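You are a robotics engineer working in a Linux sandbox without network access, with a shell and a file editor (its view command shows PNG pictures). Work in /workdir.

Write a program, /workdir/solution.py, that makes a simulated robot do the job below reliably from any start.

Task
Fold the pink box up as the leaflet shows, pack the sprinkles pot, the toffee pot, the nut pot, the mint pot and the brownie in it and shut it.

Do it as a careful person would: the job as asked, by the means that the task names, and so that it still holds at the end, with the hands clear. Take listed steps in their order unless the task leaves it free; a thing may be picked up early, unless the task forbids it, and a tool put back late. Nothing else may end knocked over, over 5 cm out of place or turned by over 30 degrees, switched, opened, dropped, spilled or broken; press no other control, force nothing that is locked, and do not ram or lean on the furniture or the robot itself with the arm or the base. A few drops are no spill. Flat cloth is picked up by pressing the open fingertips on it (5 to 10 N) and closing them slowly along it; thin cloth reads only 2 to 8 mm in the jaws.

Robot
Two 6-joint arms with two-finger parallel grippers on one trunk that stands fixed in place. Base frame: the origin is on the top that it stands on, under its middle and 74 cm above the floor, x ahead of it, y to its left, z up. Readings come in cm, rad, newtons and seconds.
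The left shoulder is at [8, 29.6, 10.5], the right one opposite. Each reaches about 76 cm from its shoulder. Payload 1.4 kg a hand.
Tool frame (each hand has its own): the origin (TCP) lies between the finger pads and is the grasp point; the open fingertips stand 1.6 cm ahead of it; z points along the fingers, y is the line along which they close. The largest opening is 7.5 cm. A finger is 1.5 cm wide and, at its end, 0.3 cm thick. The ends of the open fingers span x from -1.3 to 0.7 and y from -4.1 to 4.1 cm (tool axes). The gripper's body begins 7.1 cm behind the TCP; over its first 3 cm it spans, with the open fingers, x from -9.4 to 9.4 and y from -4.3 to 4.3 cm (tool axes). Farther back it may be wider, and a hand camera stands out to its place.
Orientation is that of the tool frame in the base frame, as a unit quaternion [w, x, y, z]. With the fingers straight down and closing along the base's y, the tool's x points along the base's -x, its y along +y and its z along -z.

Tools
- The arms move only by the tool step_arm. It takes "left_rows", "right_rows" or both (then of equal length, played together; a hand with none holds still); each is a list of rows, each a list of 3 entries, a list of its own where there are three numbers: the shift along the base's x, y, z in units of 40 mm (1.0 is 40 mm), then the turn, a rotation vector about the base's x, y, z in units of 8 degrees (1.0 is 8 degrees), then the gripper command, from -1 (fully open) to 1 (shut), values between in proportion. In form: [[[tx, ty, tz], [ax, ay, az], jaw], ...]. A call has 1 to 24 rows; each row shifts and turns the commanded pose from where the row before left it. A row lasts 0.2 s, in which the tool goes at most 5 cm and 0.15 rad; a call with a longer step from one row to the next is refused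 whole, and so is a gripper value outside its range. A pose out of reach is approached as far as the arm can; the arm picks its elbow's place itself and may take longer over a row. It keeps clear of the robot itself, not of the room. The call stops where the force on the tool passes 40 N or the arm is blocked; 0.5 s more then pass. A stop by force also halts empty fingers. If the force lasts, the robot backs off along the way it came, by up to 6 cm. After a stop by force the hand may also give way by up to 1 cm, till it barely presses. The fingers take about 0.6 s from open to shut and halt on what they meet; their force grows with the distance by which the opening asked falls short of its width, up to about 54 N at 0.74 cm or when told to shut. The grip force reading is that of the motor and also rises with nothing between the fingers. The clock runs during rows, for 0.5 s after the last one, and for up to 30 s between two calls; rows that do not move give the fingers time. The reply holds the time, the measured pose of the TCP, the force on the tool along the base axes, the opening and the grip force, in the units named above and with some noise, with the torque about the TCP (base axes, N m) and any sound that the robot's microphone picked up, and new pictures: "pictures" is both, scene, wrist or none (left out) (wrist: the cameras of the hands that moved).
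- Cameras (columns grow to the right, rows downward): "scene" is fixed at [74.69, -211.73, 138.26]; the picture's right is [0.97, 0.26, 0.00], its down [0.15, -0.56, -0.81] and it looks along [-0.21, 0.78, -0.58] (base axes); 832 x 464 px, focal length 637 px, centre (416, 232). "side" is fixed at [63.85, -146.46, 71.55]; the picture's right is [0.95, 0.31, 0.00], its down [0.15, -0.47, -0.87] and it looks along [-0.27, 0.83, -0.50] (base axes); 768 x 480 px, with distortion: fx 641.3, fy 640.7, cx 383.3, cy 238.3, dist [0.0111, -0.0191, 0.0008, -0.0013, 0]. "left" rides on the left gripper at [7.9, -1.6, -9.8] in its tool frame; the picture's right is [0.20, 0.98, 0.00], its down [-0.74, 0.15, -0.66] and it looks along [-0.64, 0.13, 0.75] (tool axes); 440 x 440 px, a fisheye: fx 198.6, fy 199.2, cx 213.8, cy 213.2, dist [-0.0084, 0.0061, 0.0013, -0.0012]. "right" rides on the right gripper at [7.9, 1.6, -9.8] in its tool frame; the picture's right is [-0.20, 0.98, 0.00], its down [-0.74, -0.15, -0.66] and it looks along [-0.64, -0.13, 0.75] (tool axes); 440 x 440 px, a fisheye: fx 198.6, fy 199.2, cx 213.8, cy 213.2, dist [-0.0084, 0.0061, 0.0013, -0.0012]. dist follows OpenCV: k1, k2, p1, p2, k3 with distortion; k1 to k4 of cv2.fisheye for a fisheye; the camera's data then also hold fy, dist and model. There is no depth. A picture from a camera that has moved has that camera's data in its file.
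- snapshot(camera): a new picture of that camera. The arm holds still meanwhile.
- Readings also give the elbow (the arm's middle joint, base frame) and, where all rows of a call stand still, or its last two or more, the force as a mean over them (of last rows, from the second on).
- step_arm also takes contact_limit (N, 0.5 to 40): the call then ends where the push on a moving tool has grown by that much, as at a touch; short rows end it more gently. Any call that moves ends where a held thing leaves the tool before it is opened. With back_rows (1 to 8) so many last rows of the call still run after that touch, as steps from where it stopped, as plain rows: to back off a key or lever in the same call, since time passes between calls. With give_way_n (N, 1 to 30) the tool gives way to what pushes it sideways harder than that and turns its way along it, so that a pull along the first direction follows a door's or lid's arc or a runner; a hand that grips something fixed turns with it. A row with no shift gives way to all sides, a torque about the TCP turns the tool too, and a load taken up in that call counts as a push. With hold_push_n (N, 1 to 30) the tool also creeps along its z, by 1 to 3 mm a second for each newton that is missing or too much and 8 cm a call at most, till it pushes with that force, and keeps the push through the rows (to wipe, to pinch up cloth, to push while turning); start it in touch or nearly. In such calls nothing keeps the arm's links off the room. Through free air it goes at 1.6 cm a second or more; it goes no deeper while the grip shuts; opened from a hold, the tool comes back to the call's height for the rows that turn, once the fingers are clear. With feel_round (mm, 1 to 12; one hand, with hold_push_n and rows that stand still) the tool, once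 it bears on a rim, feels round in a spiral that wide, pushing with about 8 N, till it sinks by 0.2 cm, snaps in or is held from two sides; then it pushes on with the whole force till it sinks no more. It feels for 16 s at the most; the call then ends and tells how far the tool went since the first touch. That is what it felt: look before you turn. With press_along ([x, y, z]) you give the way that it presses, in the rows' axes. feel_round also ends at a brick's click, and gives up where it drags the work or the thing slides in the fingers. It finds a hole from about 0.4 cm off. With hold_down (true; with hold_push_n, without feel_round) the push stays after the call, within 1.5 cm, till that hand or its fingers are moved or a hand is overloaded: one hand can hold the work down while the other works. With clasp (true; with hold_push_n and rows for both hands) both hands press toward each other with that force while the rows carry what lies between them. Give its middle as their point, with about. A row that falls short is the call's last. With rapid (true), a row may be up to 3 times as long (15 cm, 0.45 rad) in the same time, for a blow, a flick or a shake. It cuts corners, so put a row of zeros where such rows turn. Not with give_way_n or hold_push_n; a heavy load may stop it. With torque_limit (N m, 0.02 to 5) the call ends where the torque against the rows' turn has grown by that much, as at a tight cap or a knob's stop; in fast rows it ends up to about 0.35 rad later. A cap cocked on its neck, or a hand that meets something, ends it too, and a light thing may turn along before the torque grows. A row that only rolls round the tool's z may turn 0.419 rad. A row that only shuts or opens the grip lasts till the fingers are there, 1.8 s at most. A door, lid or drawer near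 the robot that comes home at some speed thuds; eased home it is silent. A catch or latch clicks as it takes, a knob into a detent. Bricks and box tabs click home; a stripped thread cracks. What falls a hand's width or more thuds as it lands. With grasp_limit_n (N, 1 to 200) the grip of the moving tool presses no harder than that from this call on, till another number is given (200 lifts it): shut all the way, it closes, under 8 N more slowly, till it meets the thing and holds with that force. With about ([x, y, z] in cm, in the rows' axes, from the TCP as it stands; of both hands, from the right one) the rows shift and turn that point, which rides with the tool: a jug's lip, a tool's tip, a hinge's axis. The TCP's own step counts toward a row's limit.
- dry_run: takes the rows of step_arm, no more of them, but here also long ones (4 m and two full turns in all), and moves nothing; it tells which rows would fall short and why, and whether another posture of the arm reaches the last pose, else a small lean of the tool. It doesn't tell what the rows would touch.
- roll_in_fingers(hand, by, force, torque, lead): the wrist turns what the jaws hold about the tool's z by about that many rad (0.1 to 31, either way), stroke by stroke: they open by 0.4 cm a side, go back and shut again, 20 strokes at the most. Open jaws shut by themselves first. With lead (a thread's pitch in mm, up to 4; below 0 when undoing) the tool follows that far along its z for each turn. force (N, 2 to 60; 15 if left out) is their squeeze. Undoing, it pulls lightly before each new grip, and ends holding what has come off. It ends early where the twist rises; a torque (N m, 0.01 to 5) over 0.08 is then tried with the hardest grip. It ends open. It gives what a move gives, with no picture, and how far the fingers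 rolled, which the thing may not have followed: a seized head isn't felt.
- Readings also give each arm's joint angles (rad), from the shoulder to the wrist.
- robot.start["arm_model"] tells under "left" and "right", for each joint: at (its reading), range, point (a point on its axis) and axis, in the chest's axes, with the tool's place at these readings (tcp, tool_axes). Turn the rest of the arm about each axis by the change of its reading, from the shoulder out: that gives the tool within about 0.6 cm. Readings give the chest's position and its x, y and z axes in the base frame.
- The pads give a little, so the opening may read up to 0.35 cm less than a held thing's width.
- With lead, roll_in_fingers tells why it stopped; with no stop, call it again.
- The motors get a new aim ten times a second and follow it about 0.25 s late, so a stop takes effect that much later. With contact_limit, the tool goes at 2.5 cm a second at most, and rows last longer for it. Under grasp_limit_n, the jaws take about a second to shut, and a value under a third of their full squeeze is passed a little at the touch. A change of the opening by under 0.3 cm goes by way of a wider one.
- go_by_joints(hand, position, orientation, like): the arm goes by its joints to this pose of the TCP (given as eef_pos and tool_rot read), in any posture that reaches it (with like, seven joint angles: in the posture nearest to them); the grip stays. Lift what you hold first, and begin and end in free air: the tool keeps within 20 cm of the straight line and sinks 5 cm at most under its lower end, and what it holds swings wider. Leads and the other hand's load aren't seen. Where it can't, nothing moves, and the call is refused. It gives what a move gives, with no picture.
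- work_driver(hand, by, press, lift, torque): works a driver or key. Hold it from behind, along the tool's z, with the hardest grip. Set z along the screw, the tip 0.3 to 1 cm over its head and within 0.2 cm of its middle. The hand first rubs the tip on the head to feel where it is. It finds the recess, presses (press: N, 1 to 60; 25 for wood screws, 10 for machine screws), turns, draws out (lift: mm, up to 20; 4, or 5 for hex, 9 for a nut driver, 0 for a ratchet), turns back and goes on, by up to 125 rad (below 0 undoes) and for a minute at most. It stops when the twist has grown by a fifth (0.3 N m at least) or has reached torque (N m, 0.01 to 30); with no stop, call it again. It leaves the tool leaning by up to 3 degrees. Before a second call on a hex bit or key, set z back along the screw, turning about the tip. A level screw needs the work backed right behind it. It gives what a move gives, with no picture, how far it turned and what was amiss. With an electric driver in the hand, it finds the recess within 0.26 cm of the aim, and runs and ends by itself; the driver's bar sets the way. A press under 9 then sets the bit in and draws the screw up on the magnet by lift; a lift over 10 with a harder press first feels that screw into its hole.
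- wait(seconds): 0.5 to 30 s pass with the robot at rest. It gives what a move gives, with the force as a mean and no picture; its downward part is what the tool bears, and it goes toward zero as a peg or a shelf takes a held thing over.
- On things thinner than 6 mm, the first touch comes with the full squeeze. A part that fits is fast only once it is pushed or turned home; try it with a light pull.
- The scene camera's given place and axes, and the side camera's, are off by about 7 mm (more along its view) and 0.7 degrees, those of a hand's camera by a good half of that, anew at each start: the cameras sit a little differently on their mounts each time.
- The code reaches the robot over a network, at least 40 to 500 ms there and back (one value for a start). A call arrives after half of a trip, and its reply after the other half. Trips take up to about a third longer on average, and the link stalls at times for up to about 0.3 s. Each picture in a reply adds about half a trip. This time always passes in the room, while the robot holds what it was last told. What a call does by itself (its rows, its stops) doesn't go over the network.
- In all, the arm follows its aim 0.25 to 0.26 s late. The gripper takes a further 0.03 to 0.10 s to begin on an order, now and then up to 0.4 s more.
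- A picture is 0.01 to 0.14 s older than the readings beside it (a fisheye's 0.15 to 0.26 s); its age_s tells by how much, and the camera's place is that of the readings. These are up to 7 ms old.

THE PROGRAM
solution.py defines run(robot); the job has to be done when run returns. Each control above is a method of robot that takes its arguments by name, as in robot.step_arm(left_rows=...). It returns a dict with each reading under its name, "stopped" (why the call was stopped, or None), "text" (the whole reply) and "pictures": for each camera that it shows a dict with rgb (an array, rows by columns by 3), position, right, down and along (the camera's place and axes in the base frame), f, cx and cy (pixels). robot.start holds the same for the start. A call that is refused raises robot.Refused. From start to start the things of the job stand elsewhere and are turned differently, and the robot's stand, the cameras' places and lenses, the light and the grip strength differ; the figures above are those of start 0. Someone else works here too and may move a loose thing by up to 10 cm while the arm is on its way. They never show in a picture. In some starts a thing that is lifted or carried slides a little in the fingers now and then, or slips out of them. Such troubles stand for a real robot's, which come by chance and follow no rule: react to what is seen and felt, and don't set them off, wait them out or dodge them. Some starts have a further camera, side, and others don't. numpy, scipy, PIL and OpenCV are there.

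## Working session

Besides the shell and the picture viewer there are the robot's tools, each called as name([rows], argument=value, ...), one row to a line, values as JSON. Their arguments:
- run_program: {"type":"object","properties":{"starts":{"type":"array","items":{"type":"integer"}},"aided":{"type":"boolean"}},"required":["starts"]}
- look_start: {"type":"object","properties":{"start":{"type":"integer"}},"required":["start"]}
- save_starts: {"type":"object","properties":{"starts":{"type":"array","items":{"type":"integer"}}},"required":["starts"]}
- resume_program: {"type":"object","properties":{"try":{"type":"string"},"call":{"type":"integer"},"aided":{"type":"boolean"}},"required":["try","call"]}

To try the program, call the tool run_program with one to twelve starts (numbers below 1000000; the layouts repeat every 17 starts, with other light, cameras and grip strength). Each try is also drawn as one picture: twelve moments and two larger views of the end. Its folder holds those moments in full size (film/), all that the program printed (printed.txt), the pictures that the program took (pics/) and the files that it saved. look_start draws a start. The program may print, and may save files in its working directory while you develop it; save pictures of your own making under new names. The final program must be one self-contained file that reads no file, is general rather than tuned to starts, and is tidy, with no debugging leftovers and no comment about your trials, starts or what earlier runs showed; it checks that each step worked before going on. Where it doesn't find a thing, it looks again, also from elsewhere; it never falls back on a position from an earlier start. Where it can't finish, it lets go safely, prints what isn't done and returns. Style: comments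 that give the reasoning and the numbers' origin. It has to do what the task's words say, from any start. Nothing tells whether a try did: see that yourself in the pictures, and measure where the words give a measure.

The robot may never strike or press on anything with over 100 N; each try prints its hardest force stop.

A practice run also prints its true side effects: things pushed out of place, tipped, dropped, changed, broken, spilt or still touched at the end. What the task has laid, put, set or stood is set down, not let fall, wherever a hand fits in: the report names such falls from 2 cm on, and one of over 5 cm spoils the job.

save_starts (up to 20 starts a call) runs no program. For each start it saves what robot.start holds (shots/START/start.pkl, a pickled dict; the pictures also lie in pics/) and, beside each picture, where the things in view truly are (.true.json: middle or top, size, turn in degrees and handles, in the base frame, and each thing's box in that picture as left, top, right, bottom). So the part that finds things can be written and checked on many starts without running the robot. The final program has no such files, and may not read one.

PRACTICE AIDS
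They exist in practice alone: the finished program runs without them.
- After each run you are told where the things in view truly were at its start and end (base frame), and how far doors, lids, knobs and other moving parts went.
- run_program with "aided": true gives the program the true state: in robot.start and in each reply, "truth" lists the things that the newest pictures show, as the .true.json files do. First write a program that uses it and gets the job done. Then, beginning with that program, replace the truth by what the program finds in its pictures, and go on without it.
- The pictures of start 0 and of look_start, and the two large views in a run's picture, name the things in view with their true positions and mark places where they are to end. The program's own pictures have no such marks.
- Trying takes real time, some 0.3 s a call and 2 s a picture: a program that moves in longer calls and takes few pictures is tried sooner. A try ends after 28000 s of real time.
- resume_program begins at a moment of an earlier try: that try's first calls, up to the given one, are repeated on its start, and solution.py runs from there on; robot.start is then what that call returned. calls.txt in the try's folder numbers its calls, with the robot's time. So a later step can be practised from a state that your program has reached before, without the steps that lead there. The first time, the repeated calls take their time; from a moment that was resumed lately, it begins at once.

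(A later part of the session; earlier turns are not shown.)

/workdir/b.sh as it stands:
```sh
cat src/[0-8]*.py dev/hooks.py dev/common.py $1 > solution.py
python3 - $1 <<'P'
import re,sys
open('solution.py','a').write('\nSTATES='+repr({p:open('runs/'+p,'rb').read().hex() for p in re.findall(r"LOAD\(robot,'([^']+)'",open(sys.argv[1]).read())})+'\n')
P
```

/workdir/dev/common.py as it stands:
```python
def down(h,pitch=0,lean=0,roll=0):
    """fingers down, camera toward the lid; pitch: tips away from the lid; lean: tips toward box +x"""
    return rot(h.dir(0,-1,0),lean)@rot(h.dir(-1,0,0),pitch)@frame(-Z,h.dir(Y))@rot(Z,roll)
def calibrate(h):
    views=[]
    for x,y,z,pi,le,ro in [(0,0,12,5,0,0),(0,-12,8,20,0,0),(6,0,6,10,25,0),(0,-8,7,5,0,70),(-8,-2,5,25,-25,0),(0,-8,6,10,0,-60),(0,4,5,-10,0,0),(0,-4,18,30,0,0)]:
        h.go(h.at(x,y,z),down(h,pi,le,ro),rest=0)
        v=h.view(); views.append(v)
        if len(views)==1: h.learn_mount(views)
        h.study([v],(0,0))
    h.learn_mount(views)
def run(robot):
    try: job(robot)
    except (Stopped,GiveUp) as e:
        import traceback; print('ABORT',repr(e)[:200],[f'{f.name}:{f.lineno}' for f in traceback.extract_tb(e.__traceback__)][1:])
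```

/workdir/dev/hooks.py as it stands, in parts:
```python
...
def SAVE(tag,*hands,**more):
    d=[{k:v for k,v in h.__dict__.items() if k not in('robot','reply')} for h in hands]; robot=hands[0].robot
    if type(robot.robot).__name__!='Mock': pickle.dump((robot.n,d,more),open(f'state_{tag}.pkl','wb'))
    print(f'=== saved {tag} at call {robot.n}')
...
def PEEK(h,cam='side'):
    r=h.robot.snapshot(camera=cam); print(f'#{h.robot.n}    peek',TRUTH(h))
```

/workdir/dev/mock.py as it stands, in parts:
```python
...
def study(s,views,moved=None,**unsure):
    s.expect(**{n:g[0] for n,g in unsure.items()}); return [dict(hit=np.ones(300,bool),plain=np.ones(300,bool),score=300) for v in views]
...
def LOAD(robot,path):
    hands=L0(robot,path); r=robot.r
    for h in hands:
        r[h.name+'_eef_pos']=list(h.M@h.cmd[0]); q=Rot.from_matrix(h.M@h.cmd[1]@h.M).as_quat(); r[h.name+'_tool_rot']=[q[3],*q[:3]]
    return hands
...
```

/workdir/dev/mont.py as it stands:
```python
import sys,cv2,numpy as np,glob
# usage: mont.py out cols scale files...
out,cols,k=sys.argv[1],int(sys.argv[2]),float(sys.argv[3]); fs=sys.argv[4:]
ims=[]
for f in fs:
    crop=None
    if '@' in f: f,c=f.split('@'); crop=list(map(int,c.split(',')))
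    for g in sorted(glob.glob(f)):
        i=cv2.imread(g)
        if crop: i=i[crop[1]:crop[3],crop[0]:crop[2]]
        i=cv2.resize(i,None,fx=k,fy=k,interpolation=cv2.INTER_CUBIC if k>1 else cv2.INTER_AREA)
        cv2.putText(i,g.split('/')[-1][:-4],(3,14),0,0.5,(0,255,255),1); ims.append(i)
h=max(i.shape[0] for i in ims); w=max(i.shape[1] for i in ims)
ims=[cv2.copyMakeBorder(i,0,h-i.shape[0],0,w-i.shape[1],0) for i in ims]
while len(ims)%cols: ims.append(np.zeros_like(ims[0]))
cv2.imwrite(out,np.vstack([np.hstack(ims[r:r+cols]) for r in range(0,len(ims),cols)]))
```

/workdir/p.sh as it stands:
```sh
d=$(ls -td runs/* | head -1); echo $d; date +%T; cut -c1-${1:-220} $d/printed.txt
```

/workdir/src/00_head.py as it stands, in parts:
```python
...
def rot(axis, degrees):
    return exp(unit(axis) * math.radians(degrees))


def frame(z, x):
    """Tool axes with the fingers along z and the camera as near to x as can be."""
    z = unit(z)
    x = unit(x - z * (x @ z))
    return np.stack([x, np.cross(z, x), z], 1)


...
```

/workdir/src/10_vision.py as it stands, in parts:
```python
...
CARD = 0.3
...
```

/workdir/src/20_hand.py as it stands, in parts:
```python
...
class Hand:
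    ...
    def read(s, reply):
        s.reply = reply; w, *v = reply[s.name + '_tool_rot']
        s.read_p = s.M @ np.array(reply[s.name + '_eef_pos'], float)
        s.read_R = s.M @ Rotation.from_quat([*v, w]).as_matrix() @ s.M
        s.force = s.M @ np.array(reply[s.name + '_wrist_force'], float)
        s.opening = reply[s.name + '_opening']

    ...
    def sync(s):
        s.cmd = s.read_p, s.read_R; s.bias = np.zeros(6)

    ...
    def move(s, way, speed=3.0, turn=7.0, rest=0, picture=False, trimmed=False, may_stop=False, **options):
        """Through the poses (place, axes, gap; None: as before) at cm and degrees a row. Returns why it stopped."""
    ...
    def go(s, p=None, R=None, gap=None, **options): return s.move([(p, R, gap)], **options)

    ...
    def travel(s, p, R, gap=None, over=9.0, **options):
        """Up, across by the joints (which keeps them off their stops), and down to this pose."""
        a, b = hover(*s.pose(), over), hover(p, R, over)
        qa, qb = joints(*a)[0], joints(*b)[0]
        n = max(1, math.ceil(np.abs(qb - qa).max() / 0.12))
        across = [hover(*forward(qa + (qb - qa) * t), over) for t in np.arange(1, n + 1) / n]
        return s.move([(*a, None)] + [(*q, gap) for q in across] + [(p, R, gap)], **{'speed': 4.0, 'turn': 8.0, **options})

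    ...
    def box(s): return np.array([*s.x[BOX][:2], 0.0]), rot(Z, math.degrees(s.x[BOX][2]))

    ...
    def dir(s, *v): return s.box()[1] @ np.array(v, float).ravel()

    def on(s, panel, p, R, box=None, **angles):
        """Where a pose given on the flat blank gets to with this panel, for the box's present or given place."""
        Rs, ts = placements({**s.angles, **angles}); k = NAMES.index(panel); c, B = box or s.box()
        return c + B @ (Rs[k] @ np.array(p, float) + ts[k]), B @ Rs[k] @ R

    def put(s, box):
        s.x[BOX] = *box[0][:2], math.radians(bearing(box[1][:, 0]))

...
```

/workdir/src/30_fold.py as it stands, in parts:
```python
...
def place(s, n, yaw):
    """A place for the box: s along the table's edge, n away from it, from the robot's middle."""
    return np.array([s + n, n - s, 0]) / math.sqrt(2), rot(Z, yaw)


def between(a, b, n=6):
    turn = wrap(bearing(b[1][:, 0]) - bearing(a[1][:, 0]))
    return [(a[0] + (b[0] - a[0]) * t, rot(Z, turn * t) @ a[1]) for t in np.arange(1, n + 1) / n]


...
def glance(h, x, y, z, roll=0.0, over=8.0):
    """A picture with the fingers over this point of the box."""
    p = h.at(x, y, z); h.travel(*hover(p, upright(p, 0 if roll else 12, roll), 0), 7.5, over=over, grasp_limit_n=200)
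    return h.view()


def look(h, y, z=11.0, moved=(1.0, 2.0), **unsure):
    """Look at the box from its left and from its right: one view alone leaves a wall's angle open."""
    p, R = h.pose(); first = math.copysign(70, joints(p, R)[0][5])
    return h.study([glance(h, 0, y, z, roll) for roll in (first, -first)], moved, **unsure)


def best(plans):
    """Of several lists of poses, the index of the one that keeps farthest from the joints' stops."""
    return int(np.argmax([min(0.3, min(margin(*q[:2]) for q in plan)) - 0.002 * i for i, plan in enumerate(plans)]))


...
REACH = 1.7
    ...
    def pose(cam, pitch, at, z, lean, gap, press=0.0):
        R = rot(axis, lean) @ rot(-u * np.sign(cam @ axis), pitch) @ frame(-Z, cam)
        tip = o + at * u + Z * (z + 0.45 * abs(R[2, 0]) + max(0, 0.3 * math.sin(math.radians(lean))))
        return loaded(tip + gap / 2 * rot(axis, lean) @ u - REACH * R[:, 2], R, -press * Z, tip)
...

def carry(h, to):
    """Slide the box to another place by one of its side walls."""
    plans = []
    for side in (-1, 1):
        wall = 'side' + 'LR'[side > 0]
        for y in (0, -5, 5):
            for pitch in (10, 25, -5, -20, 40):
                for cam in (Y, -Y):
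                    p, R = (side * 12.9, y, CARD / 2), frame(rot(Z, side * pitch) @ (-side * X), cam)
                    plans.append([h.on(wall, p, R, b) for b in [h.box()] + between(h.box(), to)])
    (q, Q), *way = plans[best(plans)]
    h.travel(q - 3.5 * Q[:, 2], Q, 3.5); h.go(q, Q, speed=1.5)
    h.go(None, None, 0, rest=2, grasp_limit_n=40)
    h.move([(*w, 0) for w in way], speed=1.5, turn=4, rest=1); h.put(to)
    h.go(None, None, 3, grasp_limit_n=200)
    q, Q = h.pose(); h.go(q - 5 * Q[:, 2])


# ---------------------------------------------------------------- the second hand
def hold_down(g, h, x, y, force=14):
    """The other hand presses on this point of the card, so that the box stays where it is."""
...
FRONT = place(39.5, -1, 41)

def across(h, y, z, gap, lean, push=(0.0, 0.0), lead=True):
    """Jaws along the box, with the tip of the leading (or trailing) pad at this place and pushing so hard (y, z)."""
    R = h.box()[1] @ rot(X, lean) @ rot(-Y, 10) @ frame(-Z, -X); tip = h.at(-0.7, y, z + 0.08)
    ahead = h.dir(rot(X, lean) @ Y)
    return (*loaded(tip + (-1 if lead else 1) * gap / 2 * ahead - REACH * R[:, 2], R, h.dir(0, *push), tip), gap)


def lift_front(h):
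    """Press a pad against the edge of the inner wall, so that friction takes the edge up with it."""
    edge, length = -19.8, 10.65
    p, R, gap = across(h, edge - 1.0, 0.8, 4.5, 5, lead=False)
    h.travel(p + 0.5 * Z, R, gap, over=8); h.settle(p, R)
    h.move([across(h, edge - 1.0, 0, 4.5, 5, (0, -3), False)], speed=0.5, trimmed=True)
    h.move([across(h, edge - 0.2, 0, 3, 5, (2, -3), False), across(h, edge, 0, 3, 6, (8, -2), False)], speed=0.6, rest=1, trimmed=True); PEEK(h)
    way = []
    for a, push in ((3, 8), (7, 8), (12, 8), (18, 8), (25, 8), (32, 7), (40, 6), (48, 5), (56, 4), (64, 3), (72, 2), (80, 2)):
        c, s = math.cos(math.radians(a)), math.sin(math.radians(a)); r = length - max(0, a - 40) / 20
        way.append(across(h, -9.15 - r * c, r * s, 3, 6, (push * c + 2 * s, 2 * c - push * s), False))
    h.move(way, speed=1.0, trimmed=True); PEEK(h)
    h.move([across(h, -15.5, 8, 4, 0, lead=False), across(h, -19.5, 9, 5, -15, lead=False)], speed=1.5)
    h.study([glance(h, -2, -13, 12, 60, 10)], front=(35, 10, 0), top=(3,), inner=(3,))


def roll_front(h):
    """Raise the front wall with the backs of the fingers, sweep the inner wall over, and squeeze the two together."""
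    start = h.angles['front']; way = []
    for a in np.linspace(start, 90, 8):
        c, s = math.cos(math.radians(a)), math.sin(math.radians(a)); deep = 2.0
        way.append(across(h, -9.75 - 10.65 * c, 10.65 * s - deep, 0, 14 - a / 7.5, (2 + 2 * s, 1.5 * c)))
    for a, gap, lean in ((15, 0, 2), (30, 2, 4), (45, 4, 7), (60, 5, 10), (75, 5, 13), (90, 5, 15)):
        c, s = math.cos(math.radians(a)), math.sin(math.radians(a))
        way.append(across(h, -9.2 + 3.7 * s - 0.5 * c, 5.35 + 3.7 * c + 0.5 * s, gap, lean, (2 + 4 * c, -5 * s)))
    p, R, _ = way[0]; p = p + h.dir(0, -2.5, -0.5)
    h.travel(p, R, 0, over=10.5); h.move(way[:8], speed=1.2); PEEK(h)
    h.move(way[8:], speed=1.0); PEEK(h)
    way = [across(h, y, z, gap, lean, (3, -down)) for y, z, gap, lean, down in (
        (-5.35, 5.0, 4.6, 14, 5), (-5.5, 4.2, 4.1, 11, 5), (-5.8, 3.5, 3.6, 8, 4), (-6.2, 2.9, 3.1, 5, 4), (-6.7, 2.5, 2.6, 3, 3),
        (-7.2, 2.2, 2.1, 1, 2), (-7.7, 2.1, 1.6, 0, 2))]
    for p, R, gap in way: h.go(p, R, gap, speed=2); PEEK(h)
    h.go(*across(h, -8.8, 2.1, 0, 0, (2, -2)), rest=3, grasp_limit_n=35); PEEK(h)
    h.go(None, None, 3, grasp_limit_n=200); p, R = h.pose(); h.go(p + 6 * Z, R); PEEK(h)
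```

```bash
cd /workdir
python3 - <<'E'
p='src/30_fold.py'; s=open(p).read()
i=s.index("def carry("); j=s.index("# ---------------------------------------------------------------- the second hand")
s=s[:i]+'''def tipped(box, hinge, degrees):
    """The box's pose when it is turned about the crease at this y, which stays on the table."""
    c, B = box; at = c + B @ [0, hinge, 0]; H = rot(B[:, 0], degrees)
    return at + H @ (c - at), H @ B


def carry(h, *stations, spots=(0, -5, 5), depth=2.6):
    """Hold the box by a side wall and take it through these poses, each a list of small steps."""
    plans = []
    for side in (-1, 1):
        wall = 'side' + 'LR'[side > 0]
        for y in spots:
            for pitch in (10, 25, 18, -5, -20):
                for cam in (Y, -Y):
                    p, R = (side * (13.8 + REACH - depth), y, CARD / 2), frame(rot(Z, side * pitch) @ (-side * X), cam)
                    plans.append([h.on(wall, p, R, b) for b in [h.box()] + sum(stations, [])])
    (q, Q), *way = plans[best(plans)]
    h.travel(q - (depth + 1) * Q[:, 2], Q, 3.5); h.go(q, Q, speed=1.5)
    h.go(None, None, 0, rest=2, grasp_limit_n=200)
    for steps in stations:
        h.move([(*w, 0) for w in way[:len(steps)]], speed=1.5, turn=4, rest=1); way = way[len(steps):]; PEEK(h)
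    h.put(stations[-1][-1])
    h.go(None, None, 3)
    q, Q = h.pose(); h.go(q - (depth + 2.4) * Q[:, 2])


'''+s[j:]
open(p,'w').write(s)
E
cat > dev/e10.py <<'E'
def job(robot):
    h,g=LOAD(robot,'034_start3/state_b.pkl'); h.robot.n=170; g.read(robot.start); g.sync()
    to=place(52,-2,37)
    carry(h,between(h.box(),to,3),[tipped(to,-9.15,a) for a in (10,20)],[tipped(to,-9.15,a) for a in (30,42)],[tipped(to,-9.15,a) for a in (30,15,0)],spots=(-5.5,),depth=3.5)
    look(h,-4,moved=(1.5,3),sideL=(68,),sideR=(68,),front=(8,0))
    SAVE('a',h,g)
E
sh b.sh dev/e10.py && python3 dev/mock.py 3
```

```text
mock done
```

resume_program(try="034_start3", call=170, aided=true)

```text
start 3: the program ran to its end; ended at 371 s after 17 calls; force stops 0; side effects: none; picture: runs/038_start3/film.png
truly, at the start (base frame, cm): pink box middle [28.0, -39.6, 0.2], turned 65.0 degrees; sprinkles pot middle [63.9, -45.2, 1.4], turned -133.0 degrees; pink box inside top [27.8, -39.6, 0.3], turned 65.0 degrees; toffee pot middle [25.9, -4.9, 1.4], turned -165.0 degrees; nut pot middle [50.9, -29.2, 1.4], turned 129.0 degrees; mint pot middle [53.1, -51.7, 1.4], turned 152.0 degrees; brownie middle [54.9, -60.0, 1.2], turned -46.0 degrees; pink box left side middle [23.2, -49.8, 0.2], turned to 0.0 degrees (shut 90.0, open 0.0); pink box left back ear middle [12.6, -44.8, 0.2], turned to 0.0 degrees (shut 90.0, open 0.0); black shaft seal middle [28.3, 15.6, 0.7], turned -43.0 degrees; pink box left front ear middle [33.8, -54.8, 0.2], turned to -0.0 degrees (shut 90.0, open 0.0); pink box back wall middle [17.4, -34.6, 0.2], turned to -0.0 degrees (shut 90.0, open 0.0); pink box left lid wing middle [2.6, -39.0, 0.2], turned to 0.0 degrees (shut 90.0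, open 0.0); pink box front wall middle [38.6, -44.6, 0.2], turned to -0.0 degrees (shut 90.0, open 0.0); pink box lid middle [7.2, -29.9, 0.2], turned to 0.0 degrees (shut 90.0, open 0.0); pink box wall top middle [41.2, -45.9, 0.2], turned to -0.0 degrees (shut 90.0, open 0.0)
truly, at the end (base frame, cm): pink box middle [35.8, -38.4, 0.2], turned 32.0 degrees; sprinkles pot middle [63.9, -45.2, 1.4], turned -133.0 degrees; pink box inside top [35.8, -38.2, 0.4], turned 32.0 degrees; toffee pot middle [25.9, -4.9, 1.4], turned -165.0 degrees; nut pot middle [50.9, -29.2, 1.4], turned 129.0 degrees; mint pot middle [55.3, -54.4, 1.4], turned 145.0 degrees; brownie middle [54.9, -60.2, 1.2], turned -46.0 degrees; pink box left front ear middle [34.5, -49.7, 3.7], turned to 87.8 degrees (shut 90.0, open 0.0); pink box right front ear middle [46.5, -42.5, 3.6], turned to 84.6 degrees (shut 90.0, open 0.0); pink box left side middle [27.5, -43.5, 2.5], turned to 63.9 degrees (shut 90.0, open 0.0); pink box front wall middle [41.9, -48.3, 0.8], turned to 15.4 degrees (shut 90.0, open 0.0); pink box right side middle [44.0, -33.4, 2.6], turned to 68.2 degrees (shut 90.0, open 0.0); pink box wall top middle [43.4, -50.7, 1.6], turned to 0.9 degrees (shut 90.0, open 0.0); pink box left back ear middle [24.8, -34.3, 3.9], turned to 80.5 degrees (shut 90.0, open 0.0); pink box inner wall middle [44.8, -53.0, 2.4], turned to 0.8 degrees (shut 90.0, open 0.0); pink box right back ear middle [36.9, -26.8, 3.7], turned to 80.1 degrees (shut 90.0, open 0.0)
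truly, parts that move: pink box left side turns from 90 (shut) to 0 (open) degrees: 0 at the start, 0 to 67.2 on the way, 63.9 at the end; pink box left back ear turns from 90 (shut) to 0 (open) degrees: 0 at the start, 0 to 80.6 on the way, 80.5 at the end; pink box left front ear turns from 90 (shut) to 0 (open) degrees: -0 at the start, -0 to 88.8 on the way, 87.8 at the end; pink box back wall turns from 90 (shut) to 0 (open) degrees: -0 at the start, -14.7 to 8.9 on the way, 3.3 at the end; pink box left lid wing turns from 90 (shut) to 0 (open) degrees: 0 at the start, 0 to 0 on the way, 0 at the end; pink box front wall turns from 90 (shut) to 0 (open) degrees: -0 at the start, -0 to 38.3 on the way, 15.4 at the end; pink box lid turns from 90 (shut) to 0 (open) degrees: 0 at the start, 0 to 0 on the way, 0 at the end; pink box wall top turns from 90 (shut) to 0 (open) degrees: -0 at the start, -0 to 0.9 on the way, 0.9 at the end
#171r carry:685       t=346 box[-11.77  -2.86   7.06] err[-0.17  0.75  0.09] r[1.2 1.1 0.4] F[0. 1. 1.] o=3.54/3.50 g=0.1  
#172r carry:685       t=348 box[-9.93 -5.02  3.54] err[0.05 0.49 0.3 ] r[ 0.4 -0.   1. ] F[-1. -1.  1.] o=3.54/3.50 g=0.1  
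#173r carry:686       t=350 box[-9.98 -5.24  3.49] err[0.   0.3  0.25] r[ 0.3 -0.4  0.3] F[-0.  2.  2.] o=0.18/0.00 g=57.3  
#174r carry:688       t=352 box[-11.31   0.46   3.52] err[ 0.31 -0.01  0.28] r[-0.2 -0.8  0.7] F[-1. -4.  3.] o=0.18/0.00 g=57.1  
#175    peek BOX[34.9,-38.6,0.2] 37 tilt0 earBL=81 earFL=89 earFR=86 sideL=66 sideR=68
#176r carry:688       t=354 box[-11.82  -1.7    4.61] err[ 0.03 -0.87  0.33] r[-2.8  0.2  0.3] F[1. 3. 1.] o=0.18/0.00 g=57.1  
#177    peek BOX[35.6,-40.1,2.9] 37 tilt17 back=-15 earBL=81 earFL=88 earFR=85 front=16 sideL=67 sideR=68
#178r carry:688       t=356 box[-12.    -3.46   5.29] err[ 0.17 -0.88  0.45] r[-3.2 -0.8 -0.4] F[-1.  0. 11.] o=0.19/0.00 g=57.1  
#179    peek BOX[36.7,-41.5,6.1] 36 tilt38 back=-14 earBL=81 earFL=88 earFR=85 front=38 sideL=67 sideR=68
#180r carry:688       t=360 box[-10.97   0.99   3.57] err[0.65 0.52 0.34] r[ 1.5 -2.5 -1.1] F[ 2. -1.  2.] o=0.19/0.00 g=57.4  
#181    peek BOX[35.2,-38.2,0.5] 34 tilt2 back=9 earBL=81 earFL=88 earFR=85 front=16 sideL=64
#182r carry:690       t=361 box[-9.9  -5.18  3.42] err[0.08 0.36 0.17] r[ 0.8 -0.3 -0.3] F[ 0. -1.  0.] o=3.02/3.00 g=0.1  
#183r carry:691       t=362 box[-12.1   -3.05   8.45] err[-0.07 -0.3   0.09] r[-1.   0.5 -0.9] F[ 1.  1. -2.] o=3.02/3.00 g=0.1  
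#184r job:884         t=365 box[-0.01 -3.9  11.17] err[-0.02  0.12  0.16] r[-0.3 -0.5  1. ] F[-1.  3. -1.] o=7.49/7.50 g=0.1  
#186r job:884         t=370 box[-0.05 -3.69 11.09] err[-0.06  0.32  0.08] r[ 0.2 -0.3 -0.9] F[ 2. -2.  0.] o=7.49/7.50 g=0.0  
#187    fit r 86/108+172/276 107/158+162/262 box[ 36.8 -37.7] 32.2 sideL=65~0.6 sideR=71~0.6 front=16~0.5 | T: BOX[35.8,-38.4,0.2] 32 tilt1 earBL=80 earBR=80 earFL=88 earFR=85 front=15 sideL=64 sideR=68
=== saved a at call 187
```

```bash
cd /workdir; d=$(ls -td runs/* | head -1); python3 dev/mont.py m.png 2 1.3 "$d/pics/*_side.png@100,0,620,400"
```

```text
(no output)
```

View /workdir/m.png

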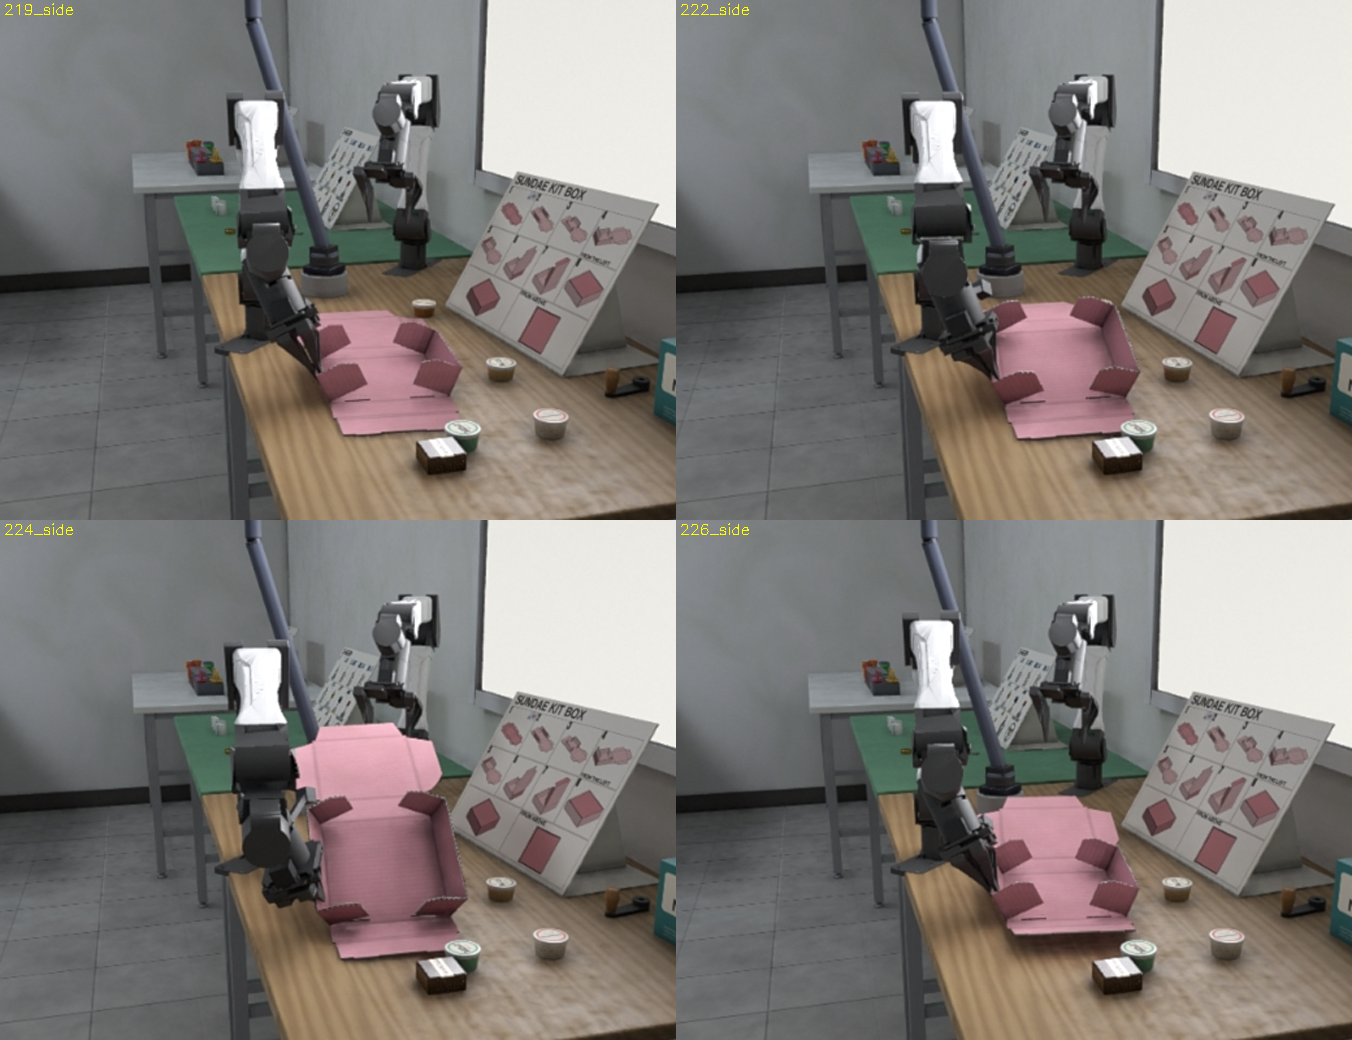

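```bash
cd /workdir
python3 - <<'E'
p='src/30_fold.py'; s=open(p).read()
i=s.index("def lift_front"); j=s.index("def roll_front")
s=s[:i]+s[j:]
s=s.replace('''        way.append(across(h, -9.75 - 10.65 * c, 10.65 * s - deep, 0, 14 - a / 7.5, (2 + 2 * s, 1.5 * c)))''','''        along = np.interp(a, (20, 60), (6, 0))
        way.append(across(h, -9.75 - 10.65 * c, 10.65 * s - deep, 0, 14 - a / 7.5, (along * c + 3.5 * s, 2 * c - along * s)))''')
s=s.replace('''    p, R, _ = way[0]; p = p + h.dir(0, -2.5, -0.5)
    h.travel(p, R, 0, over=10.5)''','''    p, R, _ = across(h, -11.2 - 10.65 * math.cos(math.radians(start)), 10.65 * math.sin(math.radians(start)) - 2.2, 0, 10)
    h.travel(p, R, 0, over=9)''')
s=s.replace('''def across(h, y, z, gap, lean, push=(0.0, 0.0), lead=True):
    """Jaws along the box, with the tip of the leading (or trailing) pad''','''def across(h, y, z, gap, lean, push=(0.0, 0.0)):
    """Jaws along the box, with the tip of the leading pad''').replace("tip + (-1 if lead else 1) * gap / 2 * ahead","tip - gap / 2 * ahead")
s=s.replace("way = way[len(steps):]; PEEK(h)","way = way[len(steps):]")
open(p,'w').write(s)
E
cat > dev/e10.py <<'E'
def job(robot):
    h,g=LOAD(robot,'038_start3/state_a.pkl')
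    carry(h,between(h.box(),FRONT)); h.study([glance(h,0,-2,11,60)],(1.5,3))
    hold_down(g,h,-1.5,3.5,18)
    h.study([glance(h,-2,-13,11,60)],front=(15,))
    SAVE('a',h,g)
    roll_front(h)
    SAVE('b',h,g)
E
sh b.sh dev/e10.py && python3 dev/mock.py 3
```

```text
mock done
```

resume_program(try="038_start3", call=187, aided=true)

```text
start 3: the program ran to its end; ended at 430 s after 31 calls; force stops 1, the hardest at 50 N; side effects: kit box is still touched; kit box front is still touched; kit box inner is still touched; picture: runs/039_start3/film.png
truly, at the start (base frame, cm): pink box middle [28.0, -39.6, 0.2], turned 65.0 degrees; sprinkles pot middle [63.9, -45.2, 1.4], turned -133.0 degrees; pink box inside top [27.8, -39.6, 0.3], turned 65.0 degrees; toffee pot middle [25.9, -4.9, 1.4], turned -165.0 degrees; nut pot middle [50.9, -29.2, 1.4], turned 129.0 degrees; mint pot middle [53.1, -51.7, 1.4], turned 152.0 degrees; brownie middle [54.9, -60.0, 1.2], turned -46.0 degrees; pink box left side middle [23.2, -49.8, 0.2], turned to 0.0 degrees (shut 90.0, open 0.0); pink box left back ear middle [12.6, -44.8, 0.2], turned to 0.0 degrees (shut 90.0, open 0.0); black shaft seal middle [28.3, 15.6, 0.7], turned -43.0 degrees; pink box left front ear middle [33.8, -54.8, 0.2], turned to -0.0 degrees (shut 90.0, open 0.0); pink box back wall middle [17.4, -34.6, 0.2], turned to -0.0 degrees (shut 90.0, open 0.0); pink box left lid wing middle [2.6, -39.0, 0.2], turned to 0.0 degrees (shut 90.0, open 0.0); pink box front wall middle [38.6, -44.6, 0.2], turned to -0.0 degrees (shut 90.0, open 0.0); pink box lid middle [7.2, -29.9, 0.2], turned to 0.0 degrees (shut 90.0, open 0.0); pink box wall top middle [41.2, -45.9, 0.2], turned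 to -0.0 degrees (shut 90.0, open 0.0)
truly, at the end (base frame, cm): pink box middle [28.0, -32.4, 0.2], turned 41.0 degrees; sprinkles pot middle [63.9, -45.2, 1.4], turned -133.0 degrees; pink box inside top [27.9, -32.3, 0.3], turned 41.0 degrees; toffee pot middle [24.3, -1.9, 1.4], turned 154.0 degrees; nut pot middle [50.9, -29.2, 1.4], turned 129.0 degrees; mint pot middle [55.3, -54.4, 1.4], turned 145.0 degrees; brownie middle [54.9, -60.2, 1.2], turned -46.0 degrees; pink box inner wall middle [31.2, -36.1, 5.7], turned to 25.7 degrees (shut 90.0, open 0.0); pink box wall top middle [33.0, -38.2, 5.3], turned to 45.1 degrees (shut 90.0, open 0.0); pink box front wall middle [33.6, -38.8, 2.6], turned to 103.6 degrees (shut 90.0, open 0.0); pink box back wall middle [20.3, -23.5, 0.2], turned to 0.1 degrees (shut 90.0, open 0.0); pink box left back ear middle [16.7, -29.8, 3.5], turned to 80.3 degrees (shut 90.0, open 0.0); pink box left front ear middle [26.0, -42.4, 3.1], turned to 148.8 degrees (shut 90.0, open 0.0); pink box right back ear middle [27.1, -20.9, 3.5], turned to 79.9 degrees (shut 90.0, open 0.0); pink box right front ear middle [38.2, -31.9, 3.1], turned to 148.9 degrees (shut 90.0, open 0.0); pink box left side middle [20.8, -38.6, 2.6], turned to 70.7 degrees (shut 90.0, open 0.0)
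truly, parts that move: pink box left side turns from 90 (shut) to 0 (open) degrees: 0 at the start, 0 to 70.7 on the way, 70.7 at the end; pink box left back ear turns from 90 (shut) to 0 (open) degrees: 0 at the start, 0 to 80.6 on the way, 80.3 at the end; pink box left front ear turns from 90 (shut) to 0 (open) degrees: -0 at the start, -0 to 148.8 on the way, 148.8 at the end; pink box back wall turns from 90 (shut) to 0 (open) degrees: -0 at the start, -15.5 to 8.6 on the way, 0.1 at the end; pink box left lid wing turns from 90 (shut) to 0 (open) degrees: 0 at the start, 0 to 0 on the way, 0 at the end; pink box front wall turns from 90 (shut) to 0 (open) degrees: -0 at the start, -0 to 104.7 on the way, 103.6 at the end; pink box lid turns from 90 (shut) to 0 (open) degrees: 0 at the start, -0.1 to 0.6 on the way, -0.1 at the end; pink box wall top turns from 90 (shut) to 0 (open) degrees: -0 at the start, -0 to 48.3 on the way, 45.1 at the end
:701   t=400 box[-1.67 11.06 12.19] err[0.06 0.21 0.21] r[-0.6 -0.8  1.1] F[-3.  5. -2.] o=7.5/7.50 g=0.1  
#203l hold_down:701   t=403 box[1.66 3.48 5.19] err[ 0.17 -0.05  0.23] r[-1.2 -0.7  1.1] F[-2.  3. -1.] o=7.5/7.50 g=0.0  
#204    fit l 213/251+304/348 99/103+272/346 99/100+169/203 box[27.4 29.8] 138.5  | T: BOX[27.4,-30.3,0.2] 41 tilt0 earBL=80 earBR=80 earFL=88 earFR=85 front=15 sideL=64 sideR=70
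#205l hold_down:706   t=406 box[0.9  5.23 2.08] err[-0.19  0.82 -0.09] r[1.  0.1 0.6] F[ 1. -4.  1.] o=0.0/0.00 g=43.9  
#206l hold_down:707   t=410 box[1.53 3.92 1.5 ] err[ 0.44 -0.49 -0.67] r[-3.  -1.8  0.8] F[-3.  6. 17.] o=0.0/0.00 g=44.0  
#207r job:869         t=413 box[ -1.99 -12.89  11.21] err[0.   0.13 0.2 ] r[-0.4 -0.3  0.9] F[-1.  2. -1.] o=7.52/7.50 g=0.1  
#208    fit r 127/132+94/132 box[ 28.8 -31.6] 41.6 front=15~0.6 | T: BOX[28.0,-32.2,0.2] 41 tilt0 earBL=80 earBR=80 earFL=88 earFR=85 front=14 sideL=64
=== saved a at call 208
#209r roll_front:770  t=419 box[ -1.19 -21.56   2.68] err[-0.2   0.22  0.38] r[-0.   0.5 -0.2] F[-1.  3. -0.] o=0.0/0.00 g=43.6  
#210r roll_front:770  t=423 box[-1.23 -9.04 10.41] err[-0.01 -0.48  0.01] r[-1.1 -0.4  1. ] F[ 0. -3.  1.] o=0.0/0.00 g=43.8  
#211    peek BOX[28.0,-32.4,0.2] 41 tilt0 earBL=80 earBR=80 earFL=91 earFR=90 front=90 inner=6 sideL=64 top=6
#212r roll_front:771  t=426 box[-1.2  -7.34  7.36] err[-0.21  0.82  0.63] r[ 1.   0.4 -1. ] F[1. 0. 9.] o=4.99/5.00 g=0.2  
#213    peek BOX[28.0,-32.4,0.1] 41 tilt0 earBL=80 earBR=80 earFL=142 earFR=142 front=104 inner=13 sideL=68 top=48
#214r roll_front:775  t=428 box[-1.17 -6.75  6.99] err[-0.1   0.66  0.94] r[ 0.8 -0.5 -0.4] F[ 1. -7. 23.] o=4.57/4.60 g=0.3  
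#215    peek BOX[28.0,-32.4,0.1] 41 tilt0 earBL=80 earBR=80 earFL=146 earFR=147 front=105 inner=18 sideL=70 top=48
#216r roll_front:775  t=429 box[-1.25 -6.42  6.75] err[-0.14  0.7   1.34] r[ 0.6 -0.6 -0.4] F[ 1. -7. 35.] o=4.09/4.10 g=1.4  
#217    peek BOX[28.0,-32.4,0.1] 41 tilt0 earBL=80 earBR=80 earFL=148 earFR=148 front=104 inner=22 sideL=70 top=47
#218r roll_front:775  t=430 box[-1.17 -6.6   7.22] err[0. 0. 0.] r[0. 0. 0.] F[ 1. -2. 18.] o=3.79/3.60 g=9.4 stopped in row 1 (right hand): the force on the tool passed its limit at 50 N (the readings are from after the 
ABORT Stopped('stopped in row 1 (right hand): the force on the tool passed its limit at 50 N (the readings are from after the stop); the commanded pose is now the measured one') ['job:871', 'roll_front:775', 'go:449', 'move:446']
```

```bash
cd /workdir; sh p.sh 190 | sed -n '12,26p' | sed 's/earBL=8. //;s/earBR=8. //'; d=$(ls -td runs/* | head -1); python3 dev/mont.py m.png 4 1.2 "$d/pics/*_side.png@230,130,510,340"
```

```text
#197r hold_down:697   t=394 box[-17.56  -9.63  17.96] err[-0.07  0.51 -0.01] r[ 0.4  0.4 -0.6] F[ 1.  1. -1.] o=7.52/7.50 g=0.0  
#198l hold_down:697   t=395 box[-11.76  37.55  17.72] err[ 0.06  0.09 -0.21] r[-0.3 -0.4  0. ] F[ 0.  1. -2.] o=7.5/7.50 g=0.0  
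#199l hold_down:697   t=396 box[-13.12  37.    17.85] err[ 0.02  0.17 -0.08] r[-0.  -0.3  0.1] F[-1.  2. -2.] o=7.5/7.50 g=0.0  
#201l hold_down:701   t=400 box[-1.67 11.06 12.19] err[0.06 0.21 0.21] r[-0.6 -0.8  1.1] F[-3.  5. -2.] o=7.5/7.50 g=0.1  
#203l hold_down:701   t=403 box[1.66 3.48 5.19] err[ 0.17 -0.05  0.23] r[-1.2 -0.7  1.1] F[-2.  3. -1.] o=7.5/7.50 g=0.0  
#204    fit l 213/251+304/348 99/103+272/346 99/100+169/203 box[27.4 29.8] 138.5  | T: BOX[27.4,-30.3,0.2] 41 tilt0 earFL=88 earFR=85 front=15 sideL=64 sideR=70
#205l hold_down:706   t=406 box[0.9  5.23 2.08] err[-0.19  0.82 -0.09] r[1.  0.1 0.6] F[ 1. -4.  1.] o=0.0/0.00 g=43.9  
#206l hold_down:707   t=410 box[1.53 3.92 1.5 ] err[ 0.44 -0.49 -0.67] r[-3.  -1.8  0.8] F[-3.  6. 17.] o=0.0/0.00 g=44.0  
#207r job:869         t=413 box[ -1.99 -12.89  11.21] err[0.   0.13 0.2 ] r[-0.4 -0.3  0.9] F[-1.  2. -1.] o=7.52/7.50 g=0.1  
#208    fit r 127/132+94/132 box[ 28.8 -31.6] 41.6 front=15~0.6 | T: BOX[28.0,-32.2,0.2] 41 tilt0 earFL=88 earFR=85 front=14 sideL=64
=== saved a at call 208
#209r roll_front:770  t=419 box[ -1.19 -21.56   2.68] err[-0.2   0.22  0.38] r[-0.   0.5 -0.2] F[-1.  3. -0.] o=0.0/0.00 g=43.6  
#210r roll_front:770  t=423 box[-1.23 -9.04 10.41] err[-0.01 -0.48  0.01] r[-1.1 -0.4  1. ] F[ 0. -3.  1.] o=0.0/0.00 g=43.8  
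#211    peek BOX[28.0,-32.4,0.2] 41 tilt0 earFL=91 earFR=90 front=90 inner=6 sideL=64 top=6
#212r roll_front:771  t=426 box[-1.2  -7.34  7.36] err[-0.21  0.82  0.63] r[ 1.   0.4 -1. ] F[1. 0. 9.] o=4.99/5.00 g=0.2  
```

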